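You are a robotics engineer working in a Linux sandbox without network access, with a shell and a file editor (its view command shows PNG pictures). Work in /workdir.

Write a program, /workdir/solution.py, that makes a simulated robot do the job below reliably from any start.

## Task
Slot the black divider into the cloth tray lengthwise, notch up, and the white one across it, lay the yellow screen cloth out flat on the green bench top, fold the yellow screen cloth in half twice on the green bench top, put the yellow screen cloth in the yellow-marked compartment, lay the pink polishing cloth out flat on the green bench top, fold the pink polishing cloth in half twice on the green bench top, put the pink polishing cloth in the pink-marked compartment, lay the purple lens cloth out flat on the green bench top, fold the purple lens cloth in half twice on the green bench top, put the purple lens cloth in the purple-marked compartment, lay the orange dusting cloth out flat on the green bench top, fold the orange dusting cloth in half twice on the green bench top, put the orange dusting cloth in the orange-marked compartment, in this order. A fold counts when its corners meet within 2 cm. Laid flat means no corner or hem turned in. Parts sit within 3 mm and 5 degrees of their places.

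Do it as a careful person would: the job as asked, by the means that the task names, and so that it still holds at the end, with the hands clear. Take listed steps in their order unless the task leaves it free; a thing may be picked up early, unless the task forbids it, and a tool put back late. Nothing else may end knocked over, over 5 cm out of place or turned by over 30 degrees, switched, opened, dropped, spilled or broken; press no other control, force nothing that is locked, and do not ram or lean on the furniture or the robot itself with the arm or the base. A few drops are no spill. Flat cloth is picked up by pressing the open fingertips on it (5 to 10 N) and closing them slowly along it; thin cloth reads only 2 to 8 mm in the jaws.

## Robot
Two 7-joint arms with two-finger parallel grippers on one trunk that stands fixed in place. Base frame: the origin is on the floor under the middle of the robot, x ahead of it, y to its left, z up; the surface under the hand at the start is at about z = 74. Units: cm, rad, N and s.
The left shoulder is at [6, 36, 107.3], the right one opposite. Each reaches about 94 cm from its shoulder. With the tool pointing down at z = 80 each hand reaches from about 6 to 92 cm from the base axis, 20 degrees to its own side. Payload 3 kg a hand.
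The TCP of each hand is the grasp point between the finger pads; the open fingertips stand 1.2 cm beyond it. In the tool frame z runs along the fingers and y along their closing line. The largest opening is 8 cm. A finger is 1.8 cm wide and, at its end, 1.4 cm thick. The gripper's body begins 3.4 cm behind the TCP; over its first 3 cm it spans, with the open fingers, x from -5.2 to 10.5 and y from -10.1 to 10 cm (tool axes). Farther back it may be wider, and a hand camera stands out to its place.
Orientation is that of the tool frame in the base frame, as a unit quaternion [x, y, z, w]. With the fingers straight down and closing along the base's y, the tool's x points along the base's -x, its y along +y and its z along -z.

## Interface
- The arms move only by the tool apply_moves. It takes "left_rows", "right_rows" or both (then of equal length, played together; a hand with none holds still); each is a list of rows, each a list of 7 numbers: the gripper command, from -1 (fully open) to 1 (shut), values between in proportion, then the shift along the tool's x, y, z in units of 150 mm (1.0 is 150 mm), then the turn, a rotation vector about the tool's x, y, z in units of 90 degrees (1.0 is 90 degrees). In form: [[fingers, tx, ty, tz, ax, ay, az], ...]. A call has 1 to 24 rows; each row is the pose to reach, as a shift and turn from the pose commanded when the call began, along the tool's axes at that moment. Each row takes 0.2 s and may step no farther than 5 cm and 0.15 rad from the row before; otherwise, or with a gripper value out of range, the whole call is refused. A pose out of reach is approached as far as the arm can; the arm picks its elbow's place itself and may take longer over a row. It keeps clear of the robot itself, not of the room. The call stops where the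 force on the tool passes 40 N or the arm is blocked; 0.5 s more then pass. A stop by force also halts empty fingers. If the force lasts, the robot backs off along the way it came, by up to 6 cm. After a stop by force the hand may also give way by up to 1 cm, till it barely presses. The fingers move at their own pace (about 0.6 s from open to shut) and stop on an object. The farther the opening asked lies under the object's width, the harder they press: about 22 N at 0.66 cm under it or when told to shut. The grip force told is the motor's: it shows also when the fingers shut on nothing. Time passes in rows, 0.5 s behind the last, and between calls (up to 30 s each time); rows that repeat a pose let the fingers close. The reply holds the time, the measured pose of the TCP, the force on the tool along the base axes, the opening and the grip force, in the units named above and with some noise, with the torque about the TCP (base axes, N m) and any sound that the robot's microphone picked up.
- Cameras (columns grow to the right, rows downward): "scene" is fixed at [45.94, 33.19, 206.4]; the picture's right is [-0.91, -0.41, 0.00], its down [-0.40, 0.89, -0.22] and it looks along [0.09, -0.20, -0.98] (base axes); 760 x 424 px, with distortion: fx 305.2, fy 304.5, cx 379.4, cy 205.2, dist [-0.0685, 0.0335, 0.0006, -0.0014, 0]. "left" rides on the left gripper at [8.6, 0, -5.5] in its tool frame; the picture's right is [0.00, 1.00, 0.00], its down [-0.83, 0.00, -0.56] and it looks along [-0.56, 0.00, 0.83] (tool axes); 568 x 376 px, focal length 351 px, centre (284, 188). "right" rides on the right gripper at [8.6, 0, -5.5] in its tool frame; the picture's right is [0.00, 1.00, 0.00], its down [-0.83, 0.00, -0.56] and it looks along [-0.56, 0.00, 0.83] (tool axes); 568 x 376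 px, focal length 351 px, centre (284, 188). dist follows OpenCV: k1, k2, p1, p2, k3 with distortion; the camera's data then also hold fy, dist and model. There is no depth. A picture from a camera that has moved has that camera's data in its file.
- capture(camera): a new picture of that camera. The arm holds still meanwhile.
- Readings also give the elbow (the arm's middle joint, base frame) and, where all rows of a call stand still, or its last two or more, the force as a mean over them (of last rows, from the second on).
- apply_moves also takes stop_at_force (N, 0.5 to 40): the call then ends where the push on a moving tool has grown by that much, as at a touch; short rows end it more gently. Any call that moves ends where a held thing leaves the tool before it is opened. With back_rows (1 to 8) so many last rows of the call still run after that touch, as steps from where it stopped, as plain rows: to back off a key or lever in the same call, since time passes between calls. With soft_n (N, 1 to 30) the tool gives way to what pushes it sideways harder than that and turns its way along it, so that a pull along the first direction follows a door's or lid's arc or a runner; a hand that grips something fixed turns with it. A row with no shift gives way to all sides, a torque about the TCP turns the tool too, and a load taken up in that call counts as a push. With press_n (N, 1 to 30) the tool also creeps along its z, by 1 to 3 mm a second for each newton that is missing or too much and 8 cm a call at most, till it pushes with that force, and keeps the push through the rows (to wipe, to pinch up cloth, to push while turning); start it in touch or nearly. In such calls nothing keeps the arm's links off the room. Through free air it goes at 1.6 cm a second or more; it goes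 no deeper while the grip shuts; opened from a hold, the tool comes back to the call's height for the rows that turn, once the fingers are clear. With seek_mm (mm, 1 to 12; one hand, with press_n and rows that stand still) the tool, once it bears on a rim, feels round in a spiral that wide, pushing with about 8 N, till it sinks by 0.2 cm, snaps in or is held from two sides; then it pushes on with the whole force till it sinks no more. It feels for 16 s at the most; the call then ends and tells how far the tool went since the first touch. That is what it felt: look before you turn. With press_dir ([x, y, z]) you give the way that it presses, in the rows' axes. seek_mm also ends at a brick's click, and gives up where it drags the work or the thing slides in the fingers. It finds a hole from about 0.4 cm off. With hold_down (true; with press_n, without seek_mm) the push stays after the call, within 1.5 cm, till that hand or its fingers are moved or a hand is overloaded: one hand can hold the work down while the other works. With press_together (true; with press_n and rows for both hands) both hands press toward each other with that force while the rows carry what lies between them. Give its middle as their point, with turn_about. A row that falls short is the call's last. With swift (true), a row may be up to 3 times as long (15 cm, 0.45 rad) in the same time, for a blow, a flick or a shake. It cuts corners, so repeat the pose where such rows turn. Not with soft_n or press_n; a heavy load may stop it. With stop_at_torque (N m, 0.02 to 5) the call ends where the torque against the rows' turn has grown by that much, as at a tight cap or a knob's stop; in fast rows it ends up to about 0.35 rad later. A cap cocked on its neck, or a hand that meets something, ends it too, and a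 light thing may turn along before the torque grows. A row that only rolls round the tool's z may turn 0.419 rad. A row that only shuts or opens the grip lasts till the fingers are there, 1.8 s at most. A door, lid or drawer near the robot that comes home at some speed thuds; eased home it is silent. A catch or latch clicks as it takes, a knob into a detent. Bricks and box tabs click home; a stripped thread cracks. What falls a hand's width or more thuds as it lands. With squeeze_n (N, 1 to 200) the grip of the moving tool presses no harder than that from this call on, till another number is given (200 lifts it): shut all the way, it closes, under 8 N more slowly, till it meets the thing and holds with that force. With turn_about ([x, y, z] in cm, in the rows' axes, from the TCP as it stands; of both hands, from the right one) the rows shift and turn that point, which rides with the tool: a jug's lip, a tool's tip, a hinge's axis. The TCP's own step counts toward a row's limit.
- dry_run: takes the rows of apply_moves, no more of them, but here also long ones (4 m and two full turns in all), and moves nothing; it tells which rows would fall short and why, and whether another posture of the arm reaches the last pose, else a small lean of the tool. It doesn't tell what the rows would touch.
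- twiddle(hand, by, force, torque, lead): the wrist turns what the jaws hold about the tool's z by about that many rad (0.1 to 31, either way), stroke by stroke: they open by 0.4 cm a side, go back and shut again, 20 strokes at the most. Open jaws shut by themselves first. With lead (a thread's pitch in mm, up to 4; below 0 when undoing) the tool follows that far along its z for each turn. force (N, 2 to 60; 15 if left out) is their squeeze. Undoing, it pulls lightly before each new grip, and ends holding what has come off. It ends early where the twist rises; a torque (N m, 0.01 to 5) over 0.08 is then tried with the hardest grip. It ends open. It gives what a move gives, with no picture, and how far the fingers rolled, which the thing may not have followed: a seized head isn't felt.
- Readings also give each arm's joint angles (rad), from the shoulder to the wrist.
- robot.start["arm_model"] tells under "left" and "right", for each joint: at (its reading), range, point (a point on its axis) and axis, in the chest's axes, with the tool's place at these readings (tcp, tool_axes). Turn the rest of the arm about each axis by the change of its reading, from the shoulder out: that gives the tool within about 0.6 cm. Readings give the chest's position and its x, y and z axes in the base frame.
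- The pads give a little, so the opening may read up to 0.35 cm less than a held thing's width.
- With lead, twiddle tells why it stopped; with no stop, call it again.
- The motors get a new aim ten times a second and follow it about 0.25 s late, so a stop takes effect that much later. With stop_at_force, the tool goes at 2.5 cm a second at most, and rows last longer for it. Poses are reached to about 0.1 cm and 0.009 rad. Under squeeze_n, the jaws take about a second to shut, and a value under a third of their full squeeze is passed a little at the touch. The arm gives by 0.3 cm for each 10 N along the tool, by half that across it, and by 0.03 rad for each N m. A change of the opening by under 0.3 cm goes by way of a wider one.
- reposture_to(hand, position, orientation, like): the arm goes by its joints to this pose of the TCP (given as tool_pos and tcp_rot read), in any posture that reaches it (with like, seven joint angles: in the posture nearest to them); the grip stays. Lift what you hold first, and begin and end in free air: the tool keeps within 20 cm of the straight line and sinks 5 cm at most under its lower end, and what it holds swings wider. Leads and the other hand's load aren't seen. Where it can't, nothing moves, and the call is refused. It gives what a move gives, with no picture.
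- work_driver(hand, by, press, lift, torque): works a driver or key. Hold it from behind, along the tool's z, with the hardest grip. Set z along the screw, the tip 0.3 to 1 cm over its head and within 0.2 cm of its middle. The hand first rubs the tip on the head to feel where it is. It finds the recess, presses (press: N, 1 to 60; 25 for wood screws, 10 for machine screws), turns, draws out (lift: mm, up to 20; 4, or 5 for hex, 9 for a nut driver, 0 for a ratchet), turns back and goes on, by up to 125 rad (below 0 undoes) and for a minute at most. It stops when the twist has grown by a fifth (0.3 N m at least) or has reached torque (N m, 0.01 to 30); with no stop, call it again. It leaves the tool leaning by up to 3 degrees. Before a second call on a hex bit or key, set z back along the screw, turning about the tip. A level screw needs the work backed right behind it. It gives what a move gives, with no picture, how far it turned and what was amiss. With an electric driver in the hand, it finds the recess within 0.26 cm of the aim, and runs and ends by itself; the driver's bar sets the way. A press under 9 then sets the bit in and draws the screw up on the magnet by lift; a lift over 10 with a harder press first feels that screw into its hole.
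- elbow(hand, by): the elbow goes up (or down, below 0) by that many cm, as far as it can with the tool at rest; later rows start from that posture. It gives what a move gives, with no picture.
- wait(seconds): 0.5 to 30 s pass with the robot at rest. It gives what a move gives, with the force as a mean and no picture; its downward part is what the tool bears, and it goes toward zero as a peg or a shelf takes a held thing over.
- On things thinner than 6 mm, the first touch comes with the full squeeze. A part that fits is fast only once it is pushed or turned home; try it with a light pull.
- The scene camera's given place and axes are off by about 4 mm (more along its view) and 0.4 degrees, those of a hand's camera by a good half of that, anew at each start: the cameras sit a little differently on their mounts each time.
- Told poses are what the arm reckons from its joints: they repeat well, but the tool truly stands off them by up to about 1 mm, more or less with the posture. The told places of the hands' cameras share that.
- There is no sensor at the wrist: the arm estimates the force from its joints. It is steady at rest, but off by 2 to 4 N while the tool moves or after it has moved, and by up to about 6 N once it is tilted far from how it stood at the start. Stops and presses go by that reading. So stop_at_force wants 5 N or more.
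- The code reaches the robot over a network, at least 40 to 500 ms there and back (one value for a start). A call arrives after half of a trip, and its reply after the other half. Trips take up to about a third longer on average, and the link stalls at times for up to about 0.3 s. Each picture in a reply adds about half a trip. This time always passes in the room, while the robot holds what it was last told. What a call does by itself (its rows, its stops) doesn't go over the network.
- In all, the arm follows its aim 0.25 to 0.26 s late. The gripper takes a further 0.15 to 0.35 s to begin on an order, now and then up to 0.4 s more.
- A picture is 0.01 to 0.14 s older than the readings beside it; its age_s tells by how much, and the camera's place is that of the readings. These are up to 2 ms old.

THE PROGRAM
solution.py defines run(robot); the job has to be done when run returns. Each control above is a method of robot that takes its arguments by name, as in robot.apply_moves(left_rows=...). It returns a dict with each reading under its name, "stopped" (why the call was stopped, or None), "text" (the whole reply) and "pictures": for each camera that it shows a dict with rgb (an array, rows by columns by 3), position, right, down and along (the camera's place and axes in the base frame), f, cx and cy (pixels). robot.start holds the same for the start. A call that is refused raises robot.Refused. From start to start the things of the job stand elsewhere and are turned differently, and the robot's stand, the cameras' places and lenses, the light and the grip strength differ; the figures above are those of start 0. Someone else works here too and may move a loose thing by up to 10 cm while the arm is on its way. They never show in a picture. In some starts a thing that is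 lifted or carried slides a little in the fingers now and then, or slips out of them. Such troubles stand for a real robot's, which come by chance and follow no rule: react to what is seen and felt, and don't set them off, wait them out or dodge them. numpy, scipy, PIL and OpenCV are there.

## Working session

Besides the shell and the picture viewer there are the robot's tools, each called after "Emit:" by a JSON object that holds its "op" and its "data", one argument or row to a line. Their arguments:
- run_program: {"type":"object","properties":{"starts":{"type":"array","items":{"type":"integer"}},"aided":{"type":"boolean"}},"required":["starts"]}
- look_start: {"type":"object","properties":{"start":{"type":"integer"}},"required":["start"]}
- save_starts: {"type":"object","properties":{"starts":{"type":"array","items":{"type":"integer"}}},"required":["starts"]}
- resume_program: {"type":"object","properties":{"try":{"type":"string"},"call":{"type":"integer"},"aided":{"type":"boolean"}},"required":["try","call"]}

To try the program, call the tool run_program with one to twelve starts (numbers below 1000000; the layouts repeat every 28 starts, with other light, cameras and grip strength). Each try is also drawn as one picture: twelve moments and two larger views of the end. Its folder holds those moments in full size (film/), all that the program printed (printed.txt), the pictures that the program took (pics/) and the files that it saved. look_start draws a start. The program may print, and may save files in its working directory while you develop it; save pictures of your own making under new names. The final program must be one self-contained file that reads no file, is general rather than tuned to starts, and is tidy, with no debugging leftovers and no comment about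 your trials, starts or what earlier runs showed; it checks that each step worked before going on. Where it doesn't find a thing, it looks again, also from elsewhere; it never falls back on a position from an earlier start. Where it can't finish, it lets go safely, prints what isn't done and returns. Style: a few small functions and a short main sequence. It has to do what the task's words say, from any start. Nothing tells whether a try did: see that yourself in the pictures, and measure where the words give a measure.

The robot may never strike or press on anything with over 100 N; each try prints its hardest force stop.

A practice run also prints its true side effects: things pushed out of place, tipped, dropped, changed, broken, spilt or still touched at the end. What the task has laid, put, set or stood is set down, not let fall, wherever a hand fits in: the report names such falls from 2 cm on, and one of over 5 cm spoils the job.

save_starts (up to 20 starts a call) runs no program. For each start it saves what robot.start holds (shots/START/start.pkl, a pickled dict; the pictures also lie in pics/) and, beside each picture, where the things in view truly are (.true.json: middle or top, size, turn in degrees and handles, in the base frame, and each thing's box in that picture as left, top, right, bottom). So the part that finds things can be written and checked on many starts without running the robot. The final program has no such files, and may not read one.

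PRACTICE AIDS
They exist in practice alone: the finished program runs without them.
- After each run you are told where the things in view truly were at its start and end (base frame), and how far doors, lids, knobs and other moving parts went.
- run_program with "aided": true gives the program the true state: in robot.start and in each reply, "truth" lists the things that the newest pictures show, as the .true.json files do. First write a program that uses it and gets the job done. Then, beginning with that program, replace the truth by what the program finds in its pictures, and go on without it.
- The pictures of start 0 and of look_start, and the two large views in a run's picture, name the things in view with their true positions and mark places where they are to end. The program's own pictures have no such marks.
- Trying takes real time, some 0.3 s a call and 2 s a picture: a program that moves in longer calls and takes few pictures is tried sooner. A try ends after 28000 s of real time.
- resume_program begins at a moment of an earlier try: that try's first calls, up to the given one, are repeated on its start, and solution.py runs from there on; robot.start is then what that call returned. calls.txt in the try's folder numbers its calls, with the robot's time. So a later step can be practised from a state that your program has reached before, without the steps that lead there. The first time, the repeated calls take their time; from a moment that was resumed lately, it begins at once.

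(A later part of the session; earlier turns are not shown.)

```bash
cd /workdir; cat dev/build.sh; cat dev/ed.py; wc -l src/*; cat src/5_main.py; cat src/9_dbg.py
```

```text
#!/bin/bash
cd /workdir; cat src/[1-8]*.py src/9_dbg.py $1 > solution.py; python3 -m py_compile solution.py && wc -l solution.py
import re
C,V,T,L,M,D=['/workdir/src/'+n+'.py' for n in ('1_core','2_vision','3_tray','4_cloth','5_main','9_dbg')]
def sub(f,a,b,n=1):
    s=open(f).read(); assert a in s,(f,a); open(f,'w').write(s.replace(a,b) if n==0 else s.replace(a,b,n))
def func(f,name,new):
    s=open(f).read(); m=re.search(r'^def '+name+r'\(.*?(?=^\n\n|\Z)',s,re.S|re.M); assert m,name
    open(f,'w').write(s[:m.start()]+new.lstrip('\n')+s[m.end()+(0 if new else 2):])
  229 src/1_core.py
  189 src/2_vision.py
  224 src/3_tray.py
  744 src/4_cloth.py
   48 src/5_main.py
   82 src/9_dbg.py
 1516 total
# ------------------------------------------------------------------ the job

def clear_work_area(rig, site):
    """The orange cloth comes last but lies in the way: heap it at the back of the bench."""
    for shade in DIVIDERS:
        site.stands[shade] = find_divider(rig, "right", shade, site.stand)
    find_cloth(rig, site, "orange")
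    put_down(rig, pick_up(rig, site, "orange"), site.tray + [35, 65])


def do_cloth(rig, site, colour):
    NOW.update(col=colour, tag="lay")  #dbg
    outline = lay_flat(rig, site, colour)
    outline = fold_first(rig, site, colour, outline)
    outline = fold_second(rig, colour, outline)
    stow(rig, site, colour, outline)


def persist(step, rig, site, *what, tries=6):
    """Do a step, starting it afresh after each mishap."""
    for tries_left in reversed(range(TUNE("tries", tries))):
        try:
            return step(rig, site, *what)
        except Mishap as mishap:
            log("MISHAP", rig.state["t"], what, mishap)  #dbg
            set_down(rig, site)
            if not tries_left:
                raise


def run(robot):
    rig = Rig(robot)
    steps = [(fit_divider, shade, "divider") for shade in DIVIDERS] + [(do_cloth, colour, "cloth") for colour in COLOURS]
    steps = steps[TUNE("first", 0):TUNE("steps", 6)]  #dbg
    try:
        site = Site(find_marks(rig, "right"))
        rig.rest["left"][1] += max(site.work[1], 8)
        for hand in ("right", "left"):
            calibrate(rig, hand, site.tray)
        log("MOUNT", {h: m.round(3).tolist() for h, m in rig.mount.items()})  #dbg
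        persist(clear_work_area, rig, site)
        while steps:
            persist(steps[0][0], rig, site, steps[0][1])
            log("DONE", steps[0][1], rig.state["t"])  #dbg
            steps.pop(0)
        rig.move({hand: [rig.rest[hand]] for hand in SIDE})
    except Mishap as mishap:
        print(f"Stopped because {mishap}. Not done:", ", ".join(f"the {name} {kind}" for _, name, kind in steps))
import pickle, traceback
np.set_printoptions(precision=2, suppress=True, linewidth=220, legacy='1.25')
NOW = dict(col='orange', shade='black', tag='', tune={}); REC = []; VIEWS = []
def log(*a):
    with open('log.txt', 'a') as f: print(*[round(float(x), 2) if isinstance(x, (float, np.floating)) else x for x in a], file=f)
def TUNE(k, v): return NOW['tune'].get(k, v)
def truth(rig, key, field='centre'):
    for t in rig.state.get('truth', []):
        if t['name'].startswith(key) and field in t: return t
def tc(rig): return truth(rig, NOW['col'], 'own_corners')
def trace(rig, tracks, options):
    s = rig.state
    miss = {h: float(norm(rig.place(h) - t[-1, :3])) for h, t in tracks.items()}
    with open('trace.txt', 'a') as f:
        print(s['t'], *[f"{h[0]} {rig.measured(h)} F{np.array(s[h+'_force'])} q{np.array(s[h+'_joint angles'])}" for h in tracks], options, s['stopped'] or '', file=f)
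    if not options and not s['stopped'] and (max(miss.values()) > 0.6): log('   !!', s['t'], *[round(m, 1) for m in miss.values()], [l[:5] + l[l.find(':'):][:110] for l in s['text'].split('\n') if 'short' in l])
    for l in s['text'].split('\n'):
        if 'sound' in l.lower() or 'heard' in l.lower(): log('   SOUND', s['t'], l[:100])
def thing(rig, hand, tag):
    t = truth(rig, NOW['shade']); y = truth(rig, 'cloth tray')
    log('   ', tag, rig.state['t'], rig.place(hand), 'F', np.array(rig.state[hand + '_force']), t and (t['centre'], t.get('yaw'), t.get('tilt')), y and y['centre'][:2])
def divider_error(rig, hand, shade, middle, angle):
    NOW['shade'] = shade; t = truth(rig, shade)
    log('divider', shade, hand, middle, angle, t and turned(middle - t['centre'][:2], -t['yaw']))
def grips(rig, hands):
    t = tc(rig); out = []
    for h in hands:
        d = (np.array(t['own_corners']) - rig.place(h)) @ rig.axes(h) if t else np.zeros((1, 3))
        out += [rig.width(h), rig.state[h + '_grasp_force'], d[np.argmin(norm(d))].round(1)]
    log('   grips', *out)
def corners(rig, tag):
    t = tc(rig)
    if t: log('   corners', tag, t['own_corners'])
def aim_error(rig, hand, p, turn):
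    t = tc(rig)
    if t:
        c = np.array(t['own_corners']); log('   aim turn', round(turn), 'corner', ((c - p) @ rig.axes(hand))[np.argmin(norm(c - p))].round(1), 'drops', np.sort(HANG_Z - c[:, 2]))
def small(p): return dict(p, rgb=cv2.imencode('.png', p['rgb'])[1])
def keep_view(rig, holder, picture, turn):
    t = tc(rig)
    with open('views.pkl', 'ab') as f: pickle.dump(dict(pic=small(picture), turn=turn, holder=holder, col=NOW['col'], t=rig.state['t'], corners=t and t['own_corners']), f)
def spread_of(t):
    c = np.array(t['own_corners']); return np.sort(norm(c[:, None] - c)[np.triu_indices(4, 1)]).round(1)
def keep_survey(rig, picture, outline, work):
    t = tc(rig)
    with open('rec.pkl', 'ab') as f: pickle.dump(dict(pic=small(picture), truth=t, col=NOW['col'], tag=NOW['tag'], W=work, t=rig.state['t']), f)
    log(' survey', NOW['col'], NOW['tag'], 't', rig.state['t'], 'area', outline is not None and round(cv2.contourArea(outline)), t and (t['lies_open'], t['top_z']), t and spread_of(t))


N = [0]
def shot(rig, hand, name):
    p = rig.look(hand); N[0] += 1; im = p['rgb'][::-1, ::-1, ::-1][:280, 24:544] if not TUNE('zoom', 0) else cv2.resize(p['rgb'][::-1, ::-1, ::-1][:150, 144:424], (520, 280))
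    cv2.imwrite(f'x_{N[0]:02d}{hand[0]}{name}.png', cv2.resize(np.clip(im * (110 / im.mean()), 0, 255).astype(np.uint8), None, fx=.55, fy=.55, interpolation=cv2.INTER_AREA))
_run = run
def run(robot):
    try: _run(robot)
    except Exception: log(traceback.format_exc())

def rel(rig, tag, origin, along):
    t = tc(rig)
    if t: log('   rel', tag, turned(np.array(t['own_corners'])[NOW.get('order', [0, 1, 2, 3])] - [*origin, 74], -heading(along)).round(1).tolist(), spread_of(t)[-1])
def keep_close(rig, picture, near, inward):
    with open('close.pkl', 'ab') as f: pickle.dump(dict(pic=small(picture), truth=tc(rig), col=NOW['col'], order=NOW.get('order'), near=near, inward=inward, t=rig.state['t']), f)

def side_shot(rig, hand, target, yaw, pitch, dist):
    rig.move({hand: [view_pose(target, dist, yaw, pitch)]}); shot(rig, hand, 'side')

def film(rig, target=None, yaw=0, pitch=0, dist=48, hand='left'):
    if not TUNE('film', 0): return
    if target is not None: rig.move({hand: [view_pose(target, dist, yaw, pitch)]})
    N[0] += 1; im = rig.look(hand)['rgb'][::-1, ::-1, ::-1][110:266, 179:389]
    cv2.imwrite(f'x_{N[0]:02d}film.png', cv2.resize(np.clip(im * (110 / im.mean()), 0, 255).astype(np.uint8), None, fx=4/3, fy=4/3))

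def order(rig, box):
    t = tc(rig)
    if t:
        c = np.array(t['own_corners']); k = np.argsort(norm(c[:, :2] - box[2]))
        NOW['order'] = sorted(k[:2], key=lambda i: c[i, 2]) + sorted(k[2:], key=lambda i: -c[i, 2])

def allc(rig, tag):
    t = tc(rig)
    if t: log('   ', tag, rig.width('right'), ((np.array(t['own_corners'])[NOW.get('order', [0, 1, 2, 3])] - rig.place('right')) @ rig.axes('right')).round(1).tolist())
```

```bash
cd /workdir; cat src/1_core.py
```

```text
"""Slot two dividers into a tray, then lay out, fold and stow four cloths.

Lengths are in cm and angles in degrees, in the robot's base frame.
"""
import re
from contextlib import suppress

import cv2
import numpy as np
from scipy.ndimage import distance_transform_edt, map_coordinates
from scipy.optimize import least_squares
from scipy.spatial.transform import Rotation

SIDE = {"left": 1, "right": -1}
OTHER = {"left": "right", "right": "left"}
SHOULDER = {"left": np.array([6.0, 36.0]), "right": np.array([6.0, -36.0])}
CAMERA_PLACE = np.array([8.6, 0.0, -5.5])
CAMERA_AXIS = np.array([-0.56, 0.0, 0.83])
BENCH_Z = 74.0
TOUCH_Z = BENCH_Z + 1.2
TRAY_FLOOR_Z = BENCH_Z + 0.4
TRAY_RIM_Z = BENCH_Z + 4.0
COLOURS = ("yellow", "pink", "purple", "orange")


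class Mishap(Exception):
    """A step did not go as planned."""


# ---------------------------------------------------------------- geometry

def norm(v):
    return np.linalg.norm(v, axis=-1)


def unit(v):
    return v / np.maximum(norm(v), 1e-9)[..., None]


def heading(v):
    return np.degrees(np.arctan2(v[1], v[0]))


def towards(angle):
    return np.array([np.cos(np.radians(angle)), np.sin(np.radians(angle))])


def wrap(angle, span=360):
    return (angle + span / 2) % span - span / 2


def turned(points, angle):
    """Points (2D or 3D) turned about the vertical."""
    size = np.shape(points)[-1]
    return points @ Rotation.from_euler("z", -angle, degrees=True).as_matrix()[:size, :size]


# ------------------------------------------------------------------ motion

def tool_axes(yaw, pitch=0.0, roll=0.0):
    """Fingers down, camera facing along yaw; pitch swings the fingers forward."""
    return Rotation.from_euler("ZYX", [yaw, -pitch, roll], degrees=True).as_matrix() * [-1, 1, -1]


def tool_angles(axes):
    return Rotation.from_matrix(axes * [-1, 1, -1]).as_euler("ZYX", degrees=True) * [1, -1, 1]


def pose(xy=(None, None), z=None, yaw=None, pitch=None, roll=None, gap=None):
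    """A waypoint of a hand; whatever is left out stays as it is."""
    return np.array([xy[0], xy[1], z, yaw, pitch, roll, gap], float)


def view_pose(target, distance, yaw, pitch):
    """The waypoint at which a hand's camera looks at a 3D point."""
    place = target - tool_axes(yaw, pitch) @ (CAMERA_PLACE + distance * CAMERA_AXIS)
    return pose(place, place[2], yaw, pitch, 0)


def bearing(hand, xy):
    return heading(xy - SHOULDER[hand])


def reach(hand, xy):
    return norm(xy - SHOULDER[hand])


def easy_yaw(hand, xy, yaw, span=360):
    """The yaw, give or take whole spans, nearest the middle of the wrist's range."""
    middle = bearing(hand, xy[:2]) - 45 * SIDE[hand]
    return middle + wrap(yaw - middle, span)


class Rig:
    """The robot, moved by waypoints in the base frame."""

    def __init__(self, robot):
        self.robot = robot
        self.state = robot.start
        self.aim = {hand: self.measured(hand) for hand in SIDE}
        self.mount = {hand: np.zeros(6) for hand in SIDE}
        if len(robot.start.get("pictures") or {}) < 3: robot.start["pictures"] = {h: dict(rgb=np.ones((99, 200, 3)) * FINGER_TINT) for h in SIDE}  #dbg
        self.cast = {hand: colour_cast(robot.start["pictures"][hand]) for hand in SIDE}
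        self.rest = {"left": pose((58, 26), 106, -60, 0, 0, 8), "right": pose((44, -60), 106, 60, 0, 0, 8)}

    def place(self, hand):
        return np.array(self.state[hand + "_tool_pos"], float)

    def axes(self, hand):
        return Rotation.from_quat(self.state[hand + "_tcp_rot"]).as_matrix()

    def width(self, hand):
        return self.state[hand + "_width"]

    def holds(self, hand):
        return self.aim[hand][6] < 0.1 and self.width(hand) > 0.11

    def measured(self, hand):
        place = self.place(hand)
        yaw, pitch, roll = tool_angles(self.axes(hand))
        return pose(place, place[2], easy_yaw(hand, place, yaw), pitch, roll, self.width(hand))

    def look(self, hand):
        picture = remounted(self.robot.capture(camera=hand)["pictures"][hand], self.mount[hand])
        return dict(picture, rgb=np.uint8(np.clip(picture["rgb"] / self.cast[hand] + 0.5, 0, 255)))

    def raise_elbows(self):
        """Bring back an elbow that has drifted to the side; the hands must be in free air.

        The left elbow is kept leaning inward, away from the wall beside it.
        """
        for hand, lean, play in (("left", 0.17, 0.24), ("right", -0.05, 0.2)):
            joints, place = self.state[hand + "_joint angles"], self.measured(hand)
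            if abs(joints[2] - lean) > play and place[4] < 35:
                swing, twist = SIDE[hand] * np.radians([-bearing(hand, place[:2]), place[3] - bearing(hand, place[:2])])
                upright = [swing - lean, joints[1], lean, joints[3], 0, joints[5], twist]
                before = self.state["t"]  #dbg
                with suppress(self.robot.Refused):
                    self.state = self.robot.reposture_to(hand=hand, position=place[:3].tolist(), like=[*map(float, upright)],
                                                         orientation=list(self.state[hand + "_tcp_rot"]))
                log("   elbow", before, self.state["t"] - before, hand, joints[:3], self.state[hand + "_joint angles"][:3], norm(self.place(hand) - place[:3]), self.state["stopped"])  #dbg

    def move(self, ways, pace=4.7, hold=0, smooth=False, **options):
        """Take each hand through its waypoints, in step with the other.

        Returns whether a touch that was asked for ended the move. A knock is a Mishap;
        after a stop without force, the move goes on.
        """
        legs = max(len(way) for way in ways.values())
        paths = np.array([[self.aim[hand]] + way + [pose()] * (legs - len(way)) for hand, way in ways.items()])
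        for leg in range(legs):
            paths[:, leg + 1] = np.where(np.isnan(paths[:, leg + 1]), paths[:, leg], paths[:, leg + 1])
        for attempt in range(5):
            paths[:, 0, :6] = [self.measured(hand)[:6] for hand in ways]
            stopped, leg = self.follow(dict(zip(ways, paths)), row_moments(paths, pace, hold, smooth), options)
            if not stopped:
                return False
            if "force" in stopped:
                break
            paths = paths[:, min(leg + (attempt > 1 and "reach" in stopped), paths.shape[1] - 2):]
        if "reach" in stopped or "force" in stopped and "stop_at_force" in options:
            return "force" in stopped
        raise Mishap(stopped)

    def follow(self, paths, moments, options):
        """Play the rows of some paths; returns why and on which leg they were stopped, if so."""
        for first in range(0, len(moments), 24):
            part = moments[first:first + 24]
            tracks = {hand: np.array([np.interp(part, range(len(path)), column) for column in path.T]).T
                      for hand, path in paths.items()}
            rows = {hand + "_rows": [self.row(hand, point) for point in track] for hand, track in tracks.items()}
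            try:
                self.state = self.robot.apply_moves(**rows, **options)
            except self.robot.Refused as refusal:
                self.stay(*paths)
                raise Mishap(f"a move was refused: {refusal}") from None
            trace(self, tracks, options)  #dbg
            stopped, short = self.state["stopped"], re.search("out of reach.*", self.state["text"])
            if short and len(paths) == 2 and not stopped:  # such a row ends a call of both hands
                stopped = short[0]
            found = re.search(r"rows? (\d+)", stopped or "")
            last = min(int(found[1]), len(part)) - 1 if found else -1
            self.aim.update({hand: track[last] for hand, track in tracks.items()})
            if stopped:
                self.stay(*paths)
                return stopped, int(np.ceil(part[last])) - 1
            if first + 24 < len(moments) and any(norm(self.place(hand) - self.aim[hand][:3]) > 0.25 for hand in paths):
                return "a hand falls short", int(part[-1])
        return None, None

    def feel_down(self, hand):
        """Lower a hand slowly till it touches; returns its height. A stop as it sets off is the joints' friction."""
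        start, down = self.place(hand)[2], {hand: [pose(z=TOUCH_Z - 0.4)]}
        self.move(down, pace=0.08, stop_at_force=5)
        if self.place(hand)[2] > start - 0.15:
            log("   false touch", self.state["t"], hand, start, self.place(hand))  #dbg
            self.move({hand: [pose(z=start - 0.3)]}, pace=0.08)
            self.move(down, pace=0.08, stop_at_force=5)
        return self.place(hand)[2]

    def feel_in(self, hand):
        """Press what the shut hand holds on a rim and feel round till it sinks."""
        self.state = self.robot.apply_moves(**{hand + "_rows": [[1, 0, 0, 0, 0, 0, 0]] * 2}, press_n=10, seek_mm=4)
        log("   seek", self.state["t"], self.place(hand), self.state["stopped"], [l for l in self.state["text"].split("\n") if "seek" in l or "felt" in l or "sank" in l])  #dbg
        self.stay(hand)

    def stay(self, *hands):
        for hand in hands:
            self.aim[hand][:6] = self.measured(hand)[:6]

    def row(self, hand, point):
        axes = self.axes(hand)
        shift = (point[:3] - self.place(hand)) @ axes / 15
        turn = Rotation.from_matrix(axes.T @ tool_axes(*point[3:6])).as_rotvec(degrees=True) / 90
        return [float(value) for value in (np.clip(1 - point[6] / 4, -1, 1), *shift, *turn)]


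def row_moments(paths, pace, hold, smooth):
    """Where along the paths' legs the rows fall, so that no row steps too far."""
    step = np.abs(np.diff(paths, axis=1))
    turn = np.hypot(step[..., 3] + step[..., 5], step[..., 4])
    rows = np.maximum(np.maximum(norm(step[..., :3]) / pace, turn / 8).max(axis=0), 1)
    marks = np.append(0, np.cumsum(rows if smooth else np.ceil(rows)))
    share = np.linspace(0, 1, int(np.ceil(marks[-1] * (1.5 if smooth else 1))) + 1)[1:]
    if smooth:
        share = share ** 2 * (3 - 2 * share)
    return np.interp(np.append(share, [1] * hold) * marks[-1], marks, range(len(marks)))
```

```bash
cd /workdir; sed -n 1,420p src/4_cloth.py
```

```text
# ----------------------------------------------------------- handling cloth

CLOTH_SIDE = 25.0
FOLDED_SIZE = (12.6, 13.1)
CLOTH_THICKNESS = 0.15
FINGER_THICKNESS = 1.4
SOFT_GRIP = 0.03
LEFTWARD = np.array([0.0, 1.0])
STRIP_ANGLE = -18


def facing(hand):
    """The yaw at which a hand faces the other one."""
    return -90 * SIDE[hand]


def pair(left, right, lean=3, gap=None, splay=0):
    """Waypoints at which two hands touch the bench; they face each other, but for a splay to the rear."""
    yaw = wrap(heading(right - left) + 135) - 135
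    return {"left": pose(left, TOUCH_Z, yaw - splay, lean, 0, gap),
            "right": pose(right, TOUCH_Z, yaw + 180 + splay, lean, 0, gap)}


def abreast(middle, span, ahead=0, **stance):
    """Waypoints of two hands side by side, with their line square to a direction."""
    return pair(middle + span / 2 * towards(ahead + 90), middle - span / 2 * towards(ahead + 90), **stance)


def carry(rig, spots, onward, steps, **options):
    """Move hands in steps from their spots, each step as run, rise and, if need be, opening and outward roll."""
    def waypoint(hand, run, rise, gap=None, roll=0):
        return pose(spots[hand][:2] + run * onward, spots[hand][2] + rise, *spots[hand][3:5],
                    spots[hand][5] - SIDE[hand] * roll, gap)

    rig.move({hand: [waypoint(hand, *step) for step in steps] for hand in spots}, **options)


def pinch(rig, spots, height=0.6, press=0.17):
    """Feel down from a height till the open fingertips touch, press a little deeper and close them slowly.

    If a hand is rolled, its higher finger stays on the cloth while the other one scrapes along the bench.
    """
    def closing(spot, gap):
        roll = np.clip(np.radians(spot[5]) * (spot[6] + FINGER_THICKNESS) / (gap + FINGER_THICKNESS), -0.12, 0.12)
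        slide = np.sign(roll) * (spot[6] - gap) / 2 - 1.2 * roll
        return pose(spot[:2] + slide * towards(spot[3] + 90), spot[2] + height - abs(roll) * gap / 2, *spot[3:5], np.degrees(roll), gap)

    above = {hand: closing(spot, spot[6]) for hand, spot in spots.items()}
    rig.move({hand: [spot + [*(-back * towards(spot[3])), rise, 0, 0, 0, 0] for back, rise in ((4, 12), (0, 4), (0, 1), (0, 0))]
              for hand, spot in above.items()})
    sunk = {hand: spot[2] - rig.feel_down(hand) + press for hand, spot in above.items()}
    touch = [float(rig.place(h)[2]) for h in spots]  #dbg
    for ease in (0, 0.07, 0.14, 0.22):
        opening = max(rig.width(hand) for hand in spots)
        gaps = np.linspace(opening, SOFT_GRIP, int(opening / 0.37) + 2)
        with suppress(Mishap):
            rig.move({hand: [np.append(closing(spot, late)[:6] - [0, 0, sunk[hand] - ease, 0, 0, 0], gap)
                             for late, gap in zip([opening, *gaps], [*gaps, SOFT_GRIP])] for hand, spot in spots.items()}, hold=3)
            break
    log("   pinch", rig.state["t"], ease, touch, [(rig.state[h + "_force"][2], rig.width(h)) for h in spots])  #dbg


def pinch_up(rig, spots, **options):
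    """Pinch at some spots, again with any hand that stays empty."""
    for press in (0.1, 0.17, 0.23):
        empty = {hand: spot for hand, spot in spots.items() if not rig.holds(hand)}
        if empty:
            pinch(rig, empty, press=press, **options)


def corner_spot(hand, tip, inward, layers, bite, lean=0):
    """The waypoint with one finger on a corner of some layers and the other on the bench beyond its tip."""
    yaw = facing(hand) + wrap(heading(inward) + 90 - facing(hand), 180)
    roll = np.degrees(layers * CLOTH_THICKNESS / (bite + 1 + FINGER_THICKNESS)) * towards(yaw + 90) @ inward
    return pose(tip + (bite - 1) / 2 * inward, TOUCH_Z + layers * CLOTH_THICKNESS, yaw, lean, roll, bite + 1)


def scooping(hand, edge, inward, run, z, roll, gap):
    """The waypoint that has the tip of a hand's outer pad some way in from a cloth's edge, at height z."""
    yaw = wrap(heading(inward) + 90 + 58 * SIDE[hand], 180) - 58 * SIDE[hand]
    offset, lift = turned([gap / 2, TOUCH_Z - BENCH_Z], roll)
    return pose(edge + (run + offset) * inward, z + lift, yaw, 0, roll * towards(yaw + 90) @ inward, gap)


def scoop(rig, edges, inward, steps):
    """Pin a cloth with one finger, turn up its edge like a page with the other and close them on it.

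    Each step gives the outer pad's run and its rise over the height first felt, the roll and the opening.
    """
    def way(hand, *steps):
        return [scooping(hand, edges[hand], inward, run, floor[hand] + rise, *rest) for run, rise, *rest in steps]

    floor, (start, _, *stance) = dict.fromkeys(edges, BENCH_Z), steps[0]
    rig.move({hand: way(hand, *((start, rise, *stance) for rise in (8, 3, 1.2, 0.7))) for hand in edges})
    for hand in edges:
        floor[hand] += rig.feel_down(hand) - way(hand, (0, 0.05, *stance))[0][2]
    rig.move({hand: way(hand, *steps) for hand in edges}, pace=0.18, hold=2)
    log("   scoop", rig.state["t"], {h: (round(float(floor[h]), 2), rig.width(h)) for h in edges})  #dbg


def take_corners(rig, tips, inward, layers=1):
    """Scoop up corners of a far hem, each with the hand of its side; tells whether all are held."""
    roll, drag = TUNE("roll", 1.75) * layers, TUNE("drag", 1.1) * (layers - 1)  # the drag brings the hems of two layers level
    steps = [(-1.1, -0.1, roll, 3.6), (-0.3, -0.1, roll, 2.8)]
    steps += [(drag + run, *rest) for run, *rest in (
        (-0.3, -0.1, roll, 2.8), (0.4, -0.1, 1.25 * roll, 2.1), (0.85, 0.2 + layers * CLOTH_THICKNESS, -8, 1.7),
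        (1.3, 0.8, -2, 1.7), (2.3, 0.8, 0, 1.2), (3.5, 1.2, 0, SOFT_GRIP))]
    for deeper in (0, 0.6):
        hems = {hand: tip + TUNE("inset", 0.9) * turned(inward, 90 * SIDE[hand]) + deeper * inward
                for hand, tip in tips.items() if not rig.holds(hand)}
        if hems:
            scoop(rig, hems, inward, steps)
    grips(rig, tips)  #dbg
    return all(rig.holds(hand) for hand in tips)


def iron(rig, edges, length=5, pull=0):
    """Pin a cloth with one finger and wipe some length of it flat with the other, out to an edge.

    Each hand is given a point of the edge and the direction inward from there. With a pull, the pin follows that far.
    """
    def way(hand, *steps):
        return [scooping(hand, *edges[hand], run, floor[hand] + rise, -np.degrees(slant / (gap + FINGER_THICKNESS)), gap)
                for run, rise, slant, gap in steps]

    floor, wide = dict.fromkeys(edges, BENCH_Z), length - 1.2 - pull
    rig.move({hand: way(hand, (length - 5, 12, 0, 0.3), *((length, rise, 0, 0.3) for rise in (5, 1.8, 1.2))) for hand in edges})
    for hand in edges:
        floor[hand] += rig.feel_down(hand) - TOUCH_Z - 0.08
    with suppress(Mishap):
        rig.move({hand: way(hand, (length, 0, 0, 0.3), (length - 0.7, 0.1, 0.1, 1), (1.3, 0.1, 0.1, wide), (1.1, 0, 0, wide))
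                  for hand in edges}, pace=0.2, hold=1)
    log("   iron", rig.state["t"], {h: (round(float(floor[h]), 2), rig.state[h + "_force"]) for h in edges}, rig.state["stopped"])  #dbg
    rig.move({hand: way(hand, (1.1, 1, 0, wide), (1.1, 4, 0, wide), (length - 8, 12, 0, wide)) for hand in edges})


def pat(rig, hand, places, yaw, layers):
    """Press the shut fingertips on some layers of cloth at each place in turn."""
    for xy in places:
        rig.move({hand: [pose(xy, TOUCH_Z + 5, yaw, 0, 0, 0.2), pose(z=TOUCH_Z + 1.6)]})
        with suppress(Mishap):
            rig.move({hand: [pose(z=TOUCH_Z + layers * CLOTH_THICKNESS - 0.25)]}, pace=0.3, hold=1)
        log("   pat", rig.state[hand + "_force"])  #dbg
        rig.move({hand: [pose(z=TOUCH_Z + 1.3, gap=1), pose(z=TOUCH_Z + 1.6), pose(z=TOUCH_Z + 5)]})


def check_grip(rig, *hands):
    grips(rig, hands)  #dbg
    if not all(rig.holds(hand) for hand in hands):
        raise Mishap("the cloth is not in the fingers")


def depth_in(outline, xy):
    """How far a point lies inside an outline; negative outside."""
    return cv2.pointPolygonTest(outline, (float(xy[0]), float(xy[1])), True)


def find_cloth(rig, site, colour):
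    """Outline of a cloth, wherever on the bench it lies."""
    for hand, near in (("left", (11, 66)), ("left", (19, 60)), ("left", (0, 40)), ("right", (0, 5)), ("right", (25, 15))):
        if hand == "left":
            rig.move({hand: [view_pose(np.append(site.tray + near, BENCH_Z), 54, -10, -25)], "right": [rig.rest["right"]]})
            rig.raise_elbows()
        if colour in site.note_cloths(rig.look(hand) if hand == "left" else look_at(rig, hand, site.tray + near)):
            return site.cloths[colour]
    raise Mishap(f"the {colour} cloth was not found")


def pick_up(rig, site, colour, hands=SIDE):
    """Lift a cloth, however it lies, by a spot clear of other things; returns the hand that holds it."""
    outline, others = site.cloths[colour], [site.cloths[other] for other in site.cloths if other != colour]

    def drawback(hand, xy):
        crowding = sum(max(0, 6 + depth_in(other, xy)) for other in others) + 3 * max(0, 7 - site.room_at(xy))
        strain = max(0, abs(reach(hand, xy) - 54) - 22) + 2 * (hand == "right")
        return norm(xy - site.work) + 5 * (2 * max(0, 3.5 - depth_in(outline, xy)) + crowding + strain)

    grid = middle_of(outline) + np.mgrid[-14:14:0.7, -14:14:0.7].reshape(2, -1).T
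    hand, spot = min(((hand, xy) for xy in grid if depth_in(outline, xy) > 0 for hand in hands),
                     key=lambda choice: drawback(*choice))
    if norm(rig.place(OTHER[hand])[:2] - spot) < 30:
        rig.move({OTHER[hand]: [rig.rest[OTHER[hand]]]})
    pinch_up(rig, {hand: pose(spot, TOUCH_Z, 0, 0, 0, 5.5)}, height=1.6)
    rig.move({hand: [pose(z=BENCH_Z + 10), pose(spot + 4 * unit(site.work - spot), BENCH_Z + 33)]}, pace=3.5)
    check_grip(rig, hand)
    return hand


def put_down(rig, hand, place):
    """Lower a hanging cloth into a heap on the bench."""
    rig.move({hand: [pose(place), pose(z=BENCH_Z + 5)]}, pace=4)
    rig.move({hand: [pose(gap=8), pose(), pose(), pose(z=BENCH_Z + 14), pose(place - [8, 0], BENCH_Z + 28)]})


def set_aside(rig, site, colour):
    """Heap a cloth whose turn comes later at the back or the side of the bench, whichever is freer."""
    others = [outline for other, outline in site.cloths.items() if other != colour]
    place = min(site.tray + [[35, 65], [10, 80]], key=lambda xy: sum(max(0, 8 + depth_in(other, xy)) for other in others))
    put_down(rig, pick_up(rig, site, colour, ["left"]), place)


# ------------------------------------------------- opening a cloth in the air

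HANG_AXIS = np.array([50.0, 0.0])
HANG_Z = BENCH_Z + 51
VIEW_DISTANCE = 34
VIEW_TURNS = (-68, -23, 22, 67)


def approach_yaw(hand):
    return -102 * SIDE[hand]


def hanging_mask(picture, colour):
    """A hanging cloth, without things of its colour on the bench behind it."""
    mask = tint_mask(picture, colour, against_grey=True)
    pixels = np.argwhere(mask)
    mask[tuple(pixels[unit(rays(picture, pixels[:, ::-1]))[:, 2] < -0.11].T)] = 0
    return cv2.drawContours(np.zeros_like(mask), sorted(contours(mask), key=cv2.contourArea)[-1:], -1, 1, -1)


def hanging_alone(picture, colour):
    """The mask of a cloth that has to hang there by itself."""
    mask = hanging_mask(picture, colour)
    if mask.sum() < 1500:
        raise Mishap("no cloth hangs from the hand")
    if any((hanging_mask(picture, other) & tint_mask(picture, other) > mask).sum() > 1500 for other in COLOURS if other != colour):
        raise Mishap("two cloths cling together")
    return mask


def beside(picture, mask, points):
    """How far points show outside a mask: once with height counting much, once hardly."""
    pixels = project(picture, points).T[::-1]
    return np.array([map_coordinates(distance_transform_edt(mask == 0, sampling=(weight, 1)), pixels, order=0, cval=999)
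                     for weight in (4, 0.15)]) * VIEW_DISTANCE / picture["f"]


def hanging_shape(rig, holder, colour):
    """Turn the cloth before the other hand's camera and carve its lower part out of space.

    Returns points measured from the grip, and the margin that the cloth's sway added to them.
    """
    viewer, grip = OTHER[holder], np.append(HANG_AXIS, HANG_Z)

    def misses(points, turn, level):
        view = view_pose(grip + [0, 0, level + 8], VIEW_DISTANCE, approach_yaw(viewer), 70)
        rig.move({holder: [pose(HANG_AXIS, HANG_Z, facing(holder) + turn, 0, 0)], viewer: [view]}, smooth=True, hold=1)
        picture = rig.look(viewer)
        keep_view(rig, holder, picture, turn)  #dbg
        return beside(picture, hanging_alone(picture, colour), grip + turned(points, turn))

    plane = turned(np.mgrid[0:1, -15:15:0.3, -37:-3:0.3].reshape(3, -1).T, approach_yaw(viewer) - VIEW_TURNS[0])
    low = np.min(plane[:, 2] + 3 * misses(plane, VIEW_TURNS[0], -31)[0])
    space = np.mgrid[-13:13:0.3, -13:13:0.3, low - 7:low + 11:0.3].reshape(3, -1).T
    strict, loose = np.sort([misses(space, turn, low) for turn in VIEW_TURNS], axis=0).swapaxes(0, 1)
    miss = np.maximum(strict[-2], loose[-1])  # a tip seen edge-on may be missing from one view
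    margin = miss[np.argmin(space[:, 2] + 3 * miss)] + 0.3
    if margin > 3:
        raise Mishap("the hanging cloth cannot be made out")
    return space[miss < margin], margin


def corner_hold(shape):
    """The lowest corner of a hanging shape and the side from which it is easiest to reach."""
    tip = shape[shape[:, 2].argmin()]
    tip = shape[(norm(shape - tip) < 1.8) & (shape[:, 2] < tip[2] + 1.3)].mean(axis=0)
    spot = np.append(tip[:2], shape[:, 2].min() + 1.4)
    around = (shape - spot)[shape[:, 2] < spot[2] + 6, :2]
    return spot, {side: np.max(around @ towards(side)) for side in range(0, 360, 10)}


def hem_holds(shape, margin):
    """The two places where the hems rise from the lowest corner, each with the side it faces."""
    level = shape[:, 2].min() + 5
    cut = shape[np.abs(shape[:, 2] - level) < 0.2, :2]
    across = np.linalg.svd(cut - cut.mean(axis=0), full_matrices=False)[2][0]
    holds = []
    for out in (across, -across):
        extent = cut @ out
        end = cut[extent > extent.max() - 2].mean(axis=0)
        holds.append((np.append(end + (extent.max() - margin - 1.2 - end @ out) * out, level), heading(out)))
    return holds


def turn_for(holder, side):
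    """How far the holder must turn to show a side of the cloth to the other hand."""
    return wrap(approach_yaw(OTHER[holder]) + 180 - side)


def take_hanging(rig, holder, spot, side):
    """Close the free hand, held level, on a spot of the hanging cloth."""
    taker, turn = OTHER[holder], turn_for(holder, side)
    xy, z = HANG_AXIS + turned(spot[:2], turn), HANG_Z + spot[2]
    yaw = approach_yaw(taker)
    back = pose(xy - 10 * towards(yaw), z - 1, yaw, 85, 0, 6)
    rig.move({holder: [pose(yaw=facing(holder) + turn)], taker: [back]}, smooth=True, hold=6)
    aim_error(rig, taker, np.append(xy, z), turn)  #dbg
    for deeper in (0, 2):
        rig.move({taker: [pose(xy - 4 * towards(yaw), gap=6), pose(xy + deeper * towards(yaw), z + deeper / 2),
                          pose(), pose(gap=3), pose(gap=0)]}, pace=2, hold=3)
        grips(rig, [taker])  #dbg
        if rig.holds(taker):
            return True
    rig.move({taker: [pose(gap=8), back]})
    return False


def level_hands(rig, holder, span, z, pitch):
    """Swing the two grips side by side."""
    taker = OTHER[holder]
    start = {hand: rig.measured(hand) for hand in SIDE}
    middle, apart = (rig.place(holder) + rig.place(taker)) / 2, rig.place(holder) - rig.place(taker)
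    ways = {holder: [], taker: []}
    for share in (0.25, 0.5, 0.75, 1):
        half = unit(unit(apart) * (1 - share) + [0, SIDE[holder] * share, 0]) * (norm(apart) * (1 - share) + span * share) / 2
        for hand, sign in ((holder, 1), (taker, -1)):
            place = middle * (1 - share) + np.append(HANG_AXIS, z) * share + sign * half
            yaw = np.interp(share, [0, 0.6], [start[hand][3], facing(hand)])
            ways[hand].append(pose(place, place[2], yaw, start[hand][4] * (1 - share) + pitch * share, 0))
    rig.move(ways, pace=4.2)


def hand_over(rig, holder):
    taker = OTHER[holder]
    level_hands(rig, holder, min(norm(rig.place(holder) - rig.place(taker)) - 0.5, 13), HANG_Z - 9, 45)
    check_grip(rig, taker)
    away = HANG_AXIS + [0, 24 * SIDE[holder]]
    rig.move({holder: [pose(gap=8), pose(), pose(), pose(away), pose(z=HANG_Z - 20, yaw=approach_yaw(holder), pitch=60)],
              taker: [pose(), pose(), pose(), pose(z=HANG_Z - 4), pose(HANG_AXIS, HANG_Z, facing(taker) - 30, 0)]})


def swing_round(rig, spots, onward, run, rise):
    """Bring the hands to a step from their spots, keeping the cloth between them stretched."""
    start = {hand: rig.measured(hand) for hand in SIDE}
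    spans = [norm(both["left"][:2] - both["right"][:2]) for both in (start, spots)]
    ways = {hand: [] for hand in SIDE}
    for share in np.linspace(0, 1, 5)[1:]:
        now = {hand: start[hand] + share * (spot + [*(run * onward), rise, 0, 0, 0, 0] - start[hand])
               for hand, spot in spots.items()}
        middle = (now["left"][:2] + now["right"][:2]) / 2
        for hand, spot in now.items():
            ways[hand].append(pose(middle + np.interp(share, [0, 1], spans) / 2 * unit(spot[:2] - middle), *spot[2:6]))
    rig.move(ways, smooth=True, hold=3)
    check_grip(rig, *SIDE)


def lay_down(rig, place, span, ahead, length=CLOTH_SIDE, low=0.6):
    """Draw a length of cloth that hangs between the hands backward onto the bench, and let go of it at a place."""
    spots, onward = abreast(place, span, ahead), -towards(ahead)
    run = place[0] - 63
    swing_round(rig, spots, onward, run, 28)
    corners(rig, "hanging"); log("   F", rig.state["left_force"], rig.state["right_force"])  #dbg
    carry(rig, spots, onward, [(run, length - 1), (run + 6, length - 2.8), (-4, 2.8), (0, low)], pace=2.5)
    carry(rig, spots, onward, [(gap / 2 - 0.5, low, gap) for gap in (1, 2, 3, 4, 4, 4)] + [(2, 2, 4, 4), (2, 6, 4, 10)], pace=1.2)


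def hang_up(rig, holder):
    """Bring one hand to where cloths are turned, and the other to where it can watch them."""
    viewer = OTHER[holder]
    rig.move({holder: [pose(), pose(HANG_AXIS, HANG_Z, facing(holder) - 40)],
              viewer: [pose((55, 42 * SIDE[viewer]), 104, approach_yaw(viewer), 0), pose((55, 30 * SIDE[viewer]), pitch=55)]})


def change_hands(rig, holder, shape):
    """Try to pass a hanging cloth on by its lowest corner; returns the hand that then holds it."""
    spot, bulk = corner_hold(shape)
    side = min(bulk, key=lambda side: max(bulk[side], 2.5) + (turn_for(holder, side) / 75) ** 2)
    if not take_hanging(rig, holder, spot, side):
        return holder
    hand_over(rig, holder)
    return OTHER[holder]


def unhook(rig, site, colour):
    """Take off a cloth that has caught on an open finger of the right hand."""
    hang_up(rig, "right")
    for _ in range(3):
        if change_hands(rig, "right", hanging_shape(rig, "right", colour)[0]) == "left":
            rig.move({"right": [rig.rest["right"]]}, pace=2)
            return put_down(rig, "left", site.work + 6 * LEFTWARD)


def open_in_air(rig, site, colour):
    """Regrip till the cloth hangs by a corner, take a far hem too and lay it down with one fold left in it."""
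    holder = "left"
    hang_up(rig, holder)
    for _ in range(5):
        rig.raise_elbows()
        shape, margin = hanging_shape(rig, holder, colour)
        log("  hang", holder, "t", rig.state["t"], "low", shape[:, 2].min().round(1), "margin", margin)  #dbg
        if shape[:, 2].min() > -1.15 * CLOTH_SIDE:
            holder = change_hands(rig, holder, shape)
        elif take_hanging(rig, holder, *min(hem_holds(shape, margin), key=lambda hold: abs(turn_for(holder, hold[1])))):
            span = norm(rig.place("left") - rig.place("right")) + 0.5
            level_hands(rig, holder, span, HANG_Z - 17, 15)
            return lay_down(rig, site.work + [-8.5, 2], span, 18 * SIDE[holder], 19.3, 1)
    raise Mishap("the cloth would not open")


# --------------------------------------------------- flattening and folding

def survey(rig, site, colour):
    """Outline of the cloth in the work area, seen from above."""
    rig.move({"left": [pose(z=BENCH_Z + 14, gap=8), view_pose(np.append(site.work, BENCH_Z), 45, -90, -28)],
              "right": [pose(rig.place("right")[:2] - 8 * LEFTWARD, BENCH_Z + 14, gap=8),
                        pose(site.work - [5, 34], BENCH_Z + 22, 45, 0, 0)]})
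    rig.raise_elbows()
    picture = rig.look("left")
    outline, bench = site.note_cloths(picture).get(colour), see_spread(picture, "green")
    site.edge = np.percentile(bench[np.abs(bench[:, 1] - site.work[1]) < 20, 0], 0.3)
    log("   edge", site.edge)  #dbg
    keep_survey(rig, picture, outline, site.work)  #dbg
    if outline is None or middle_of(outline)[1] < site.work[1] - 20:
        unhook(rig, site, colour)
        raise Mishap(f"the {colour} cloth did not stay in the work area")
    return outline


def bluntness(outline):
```

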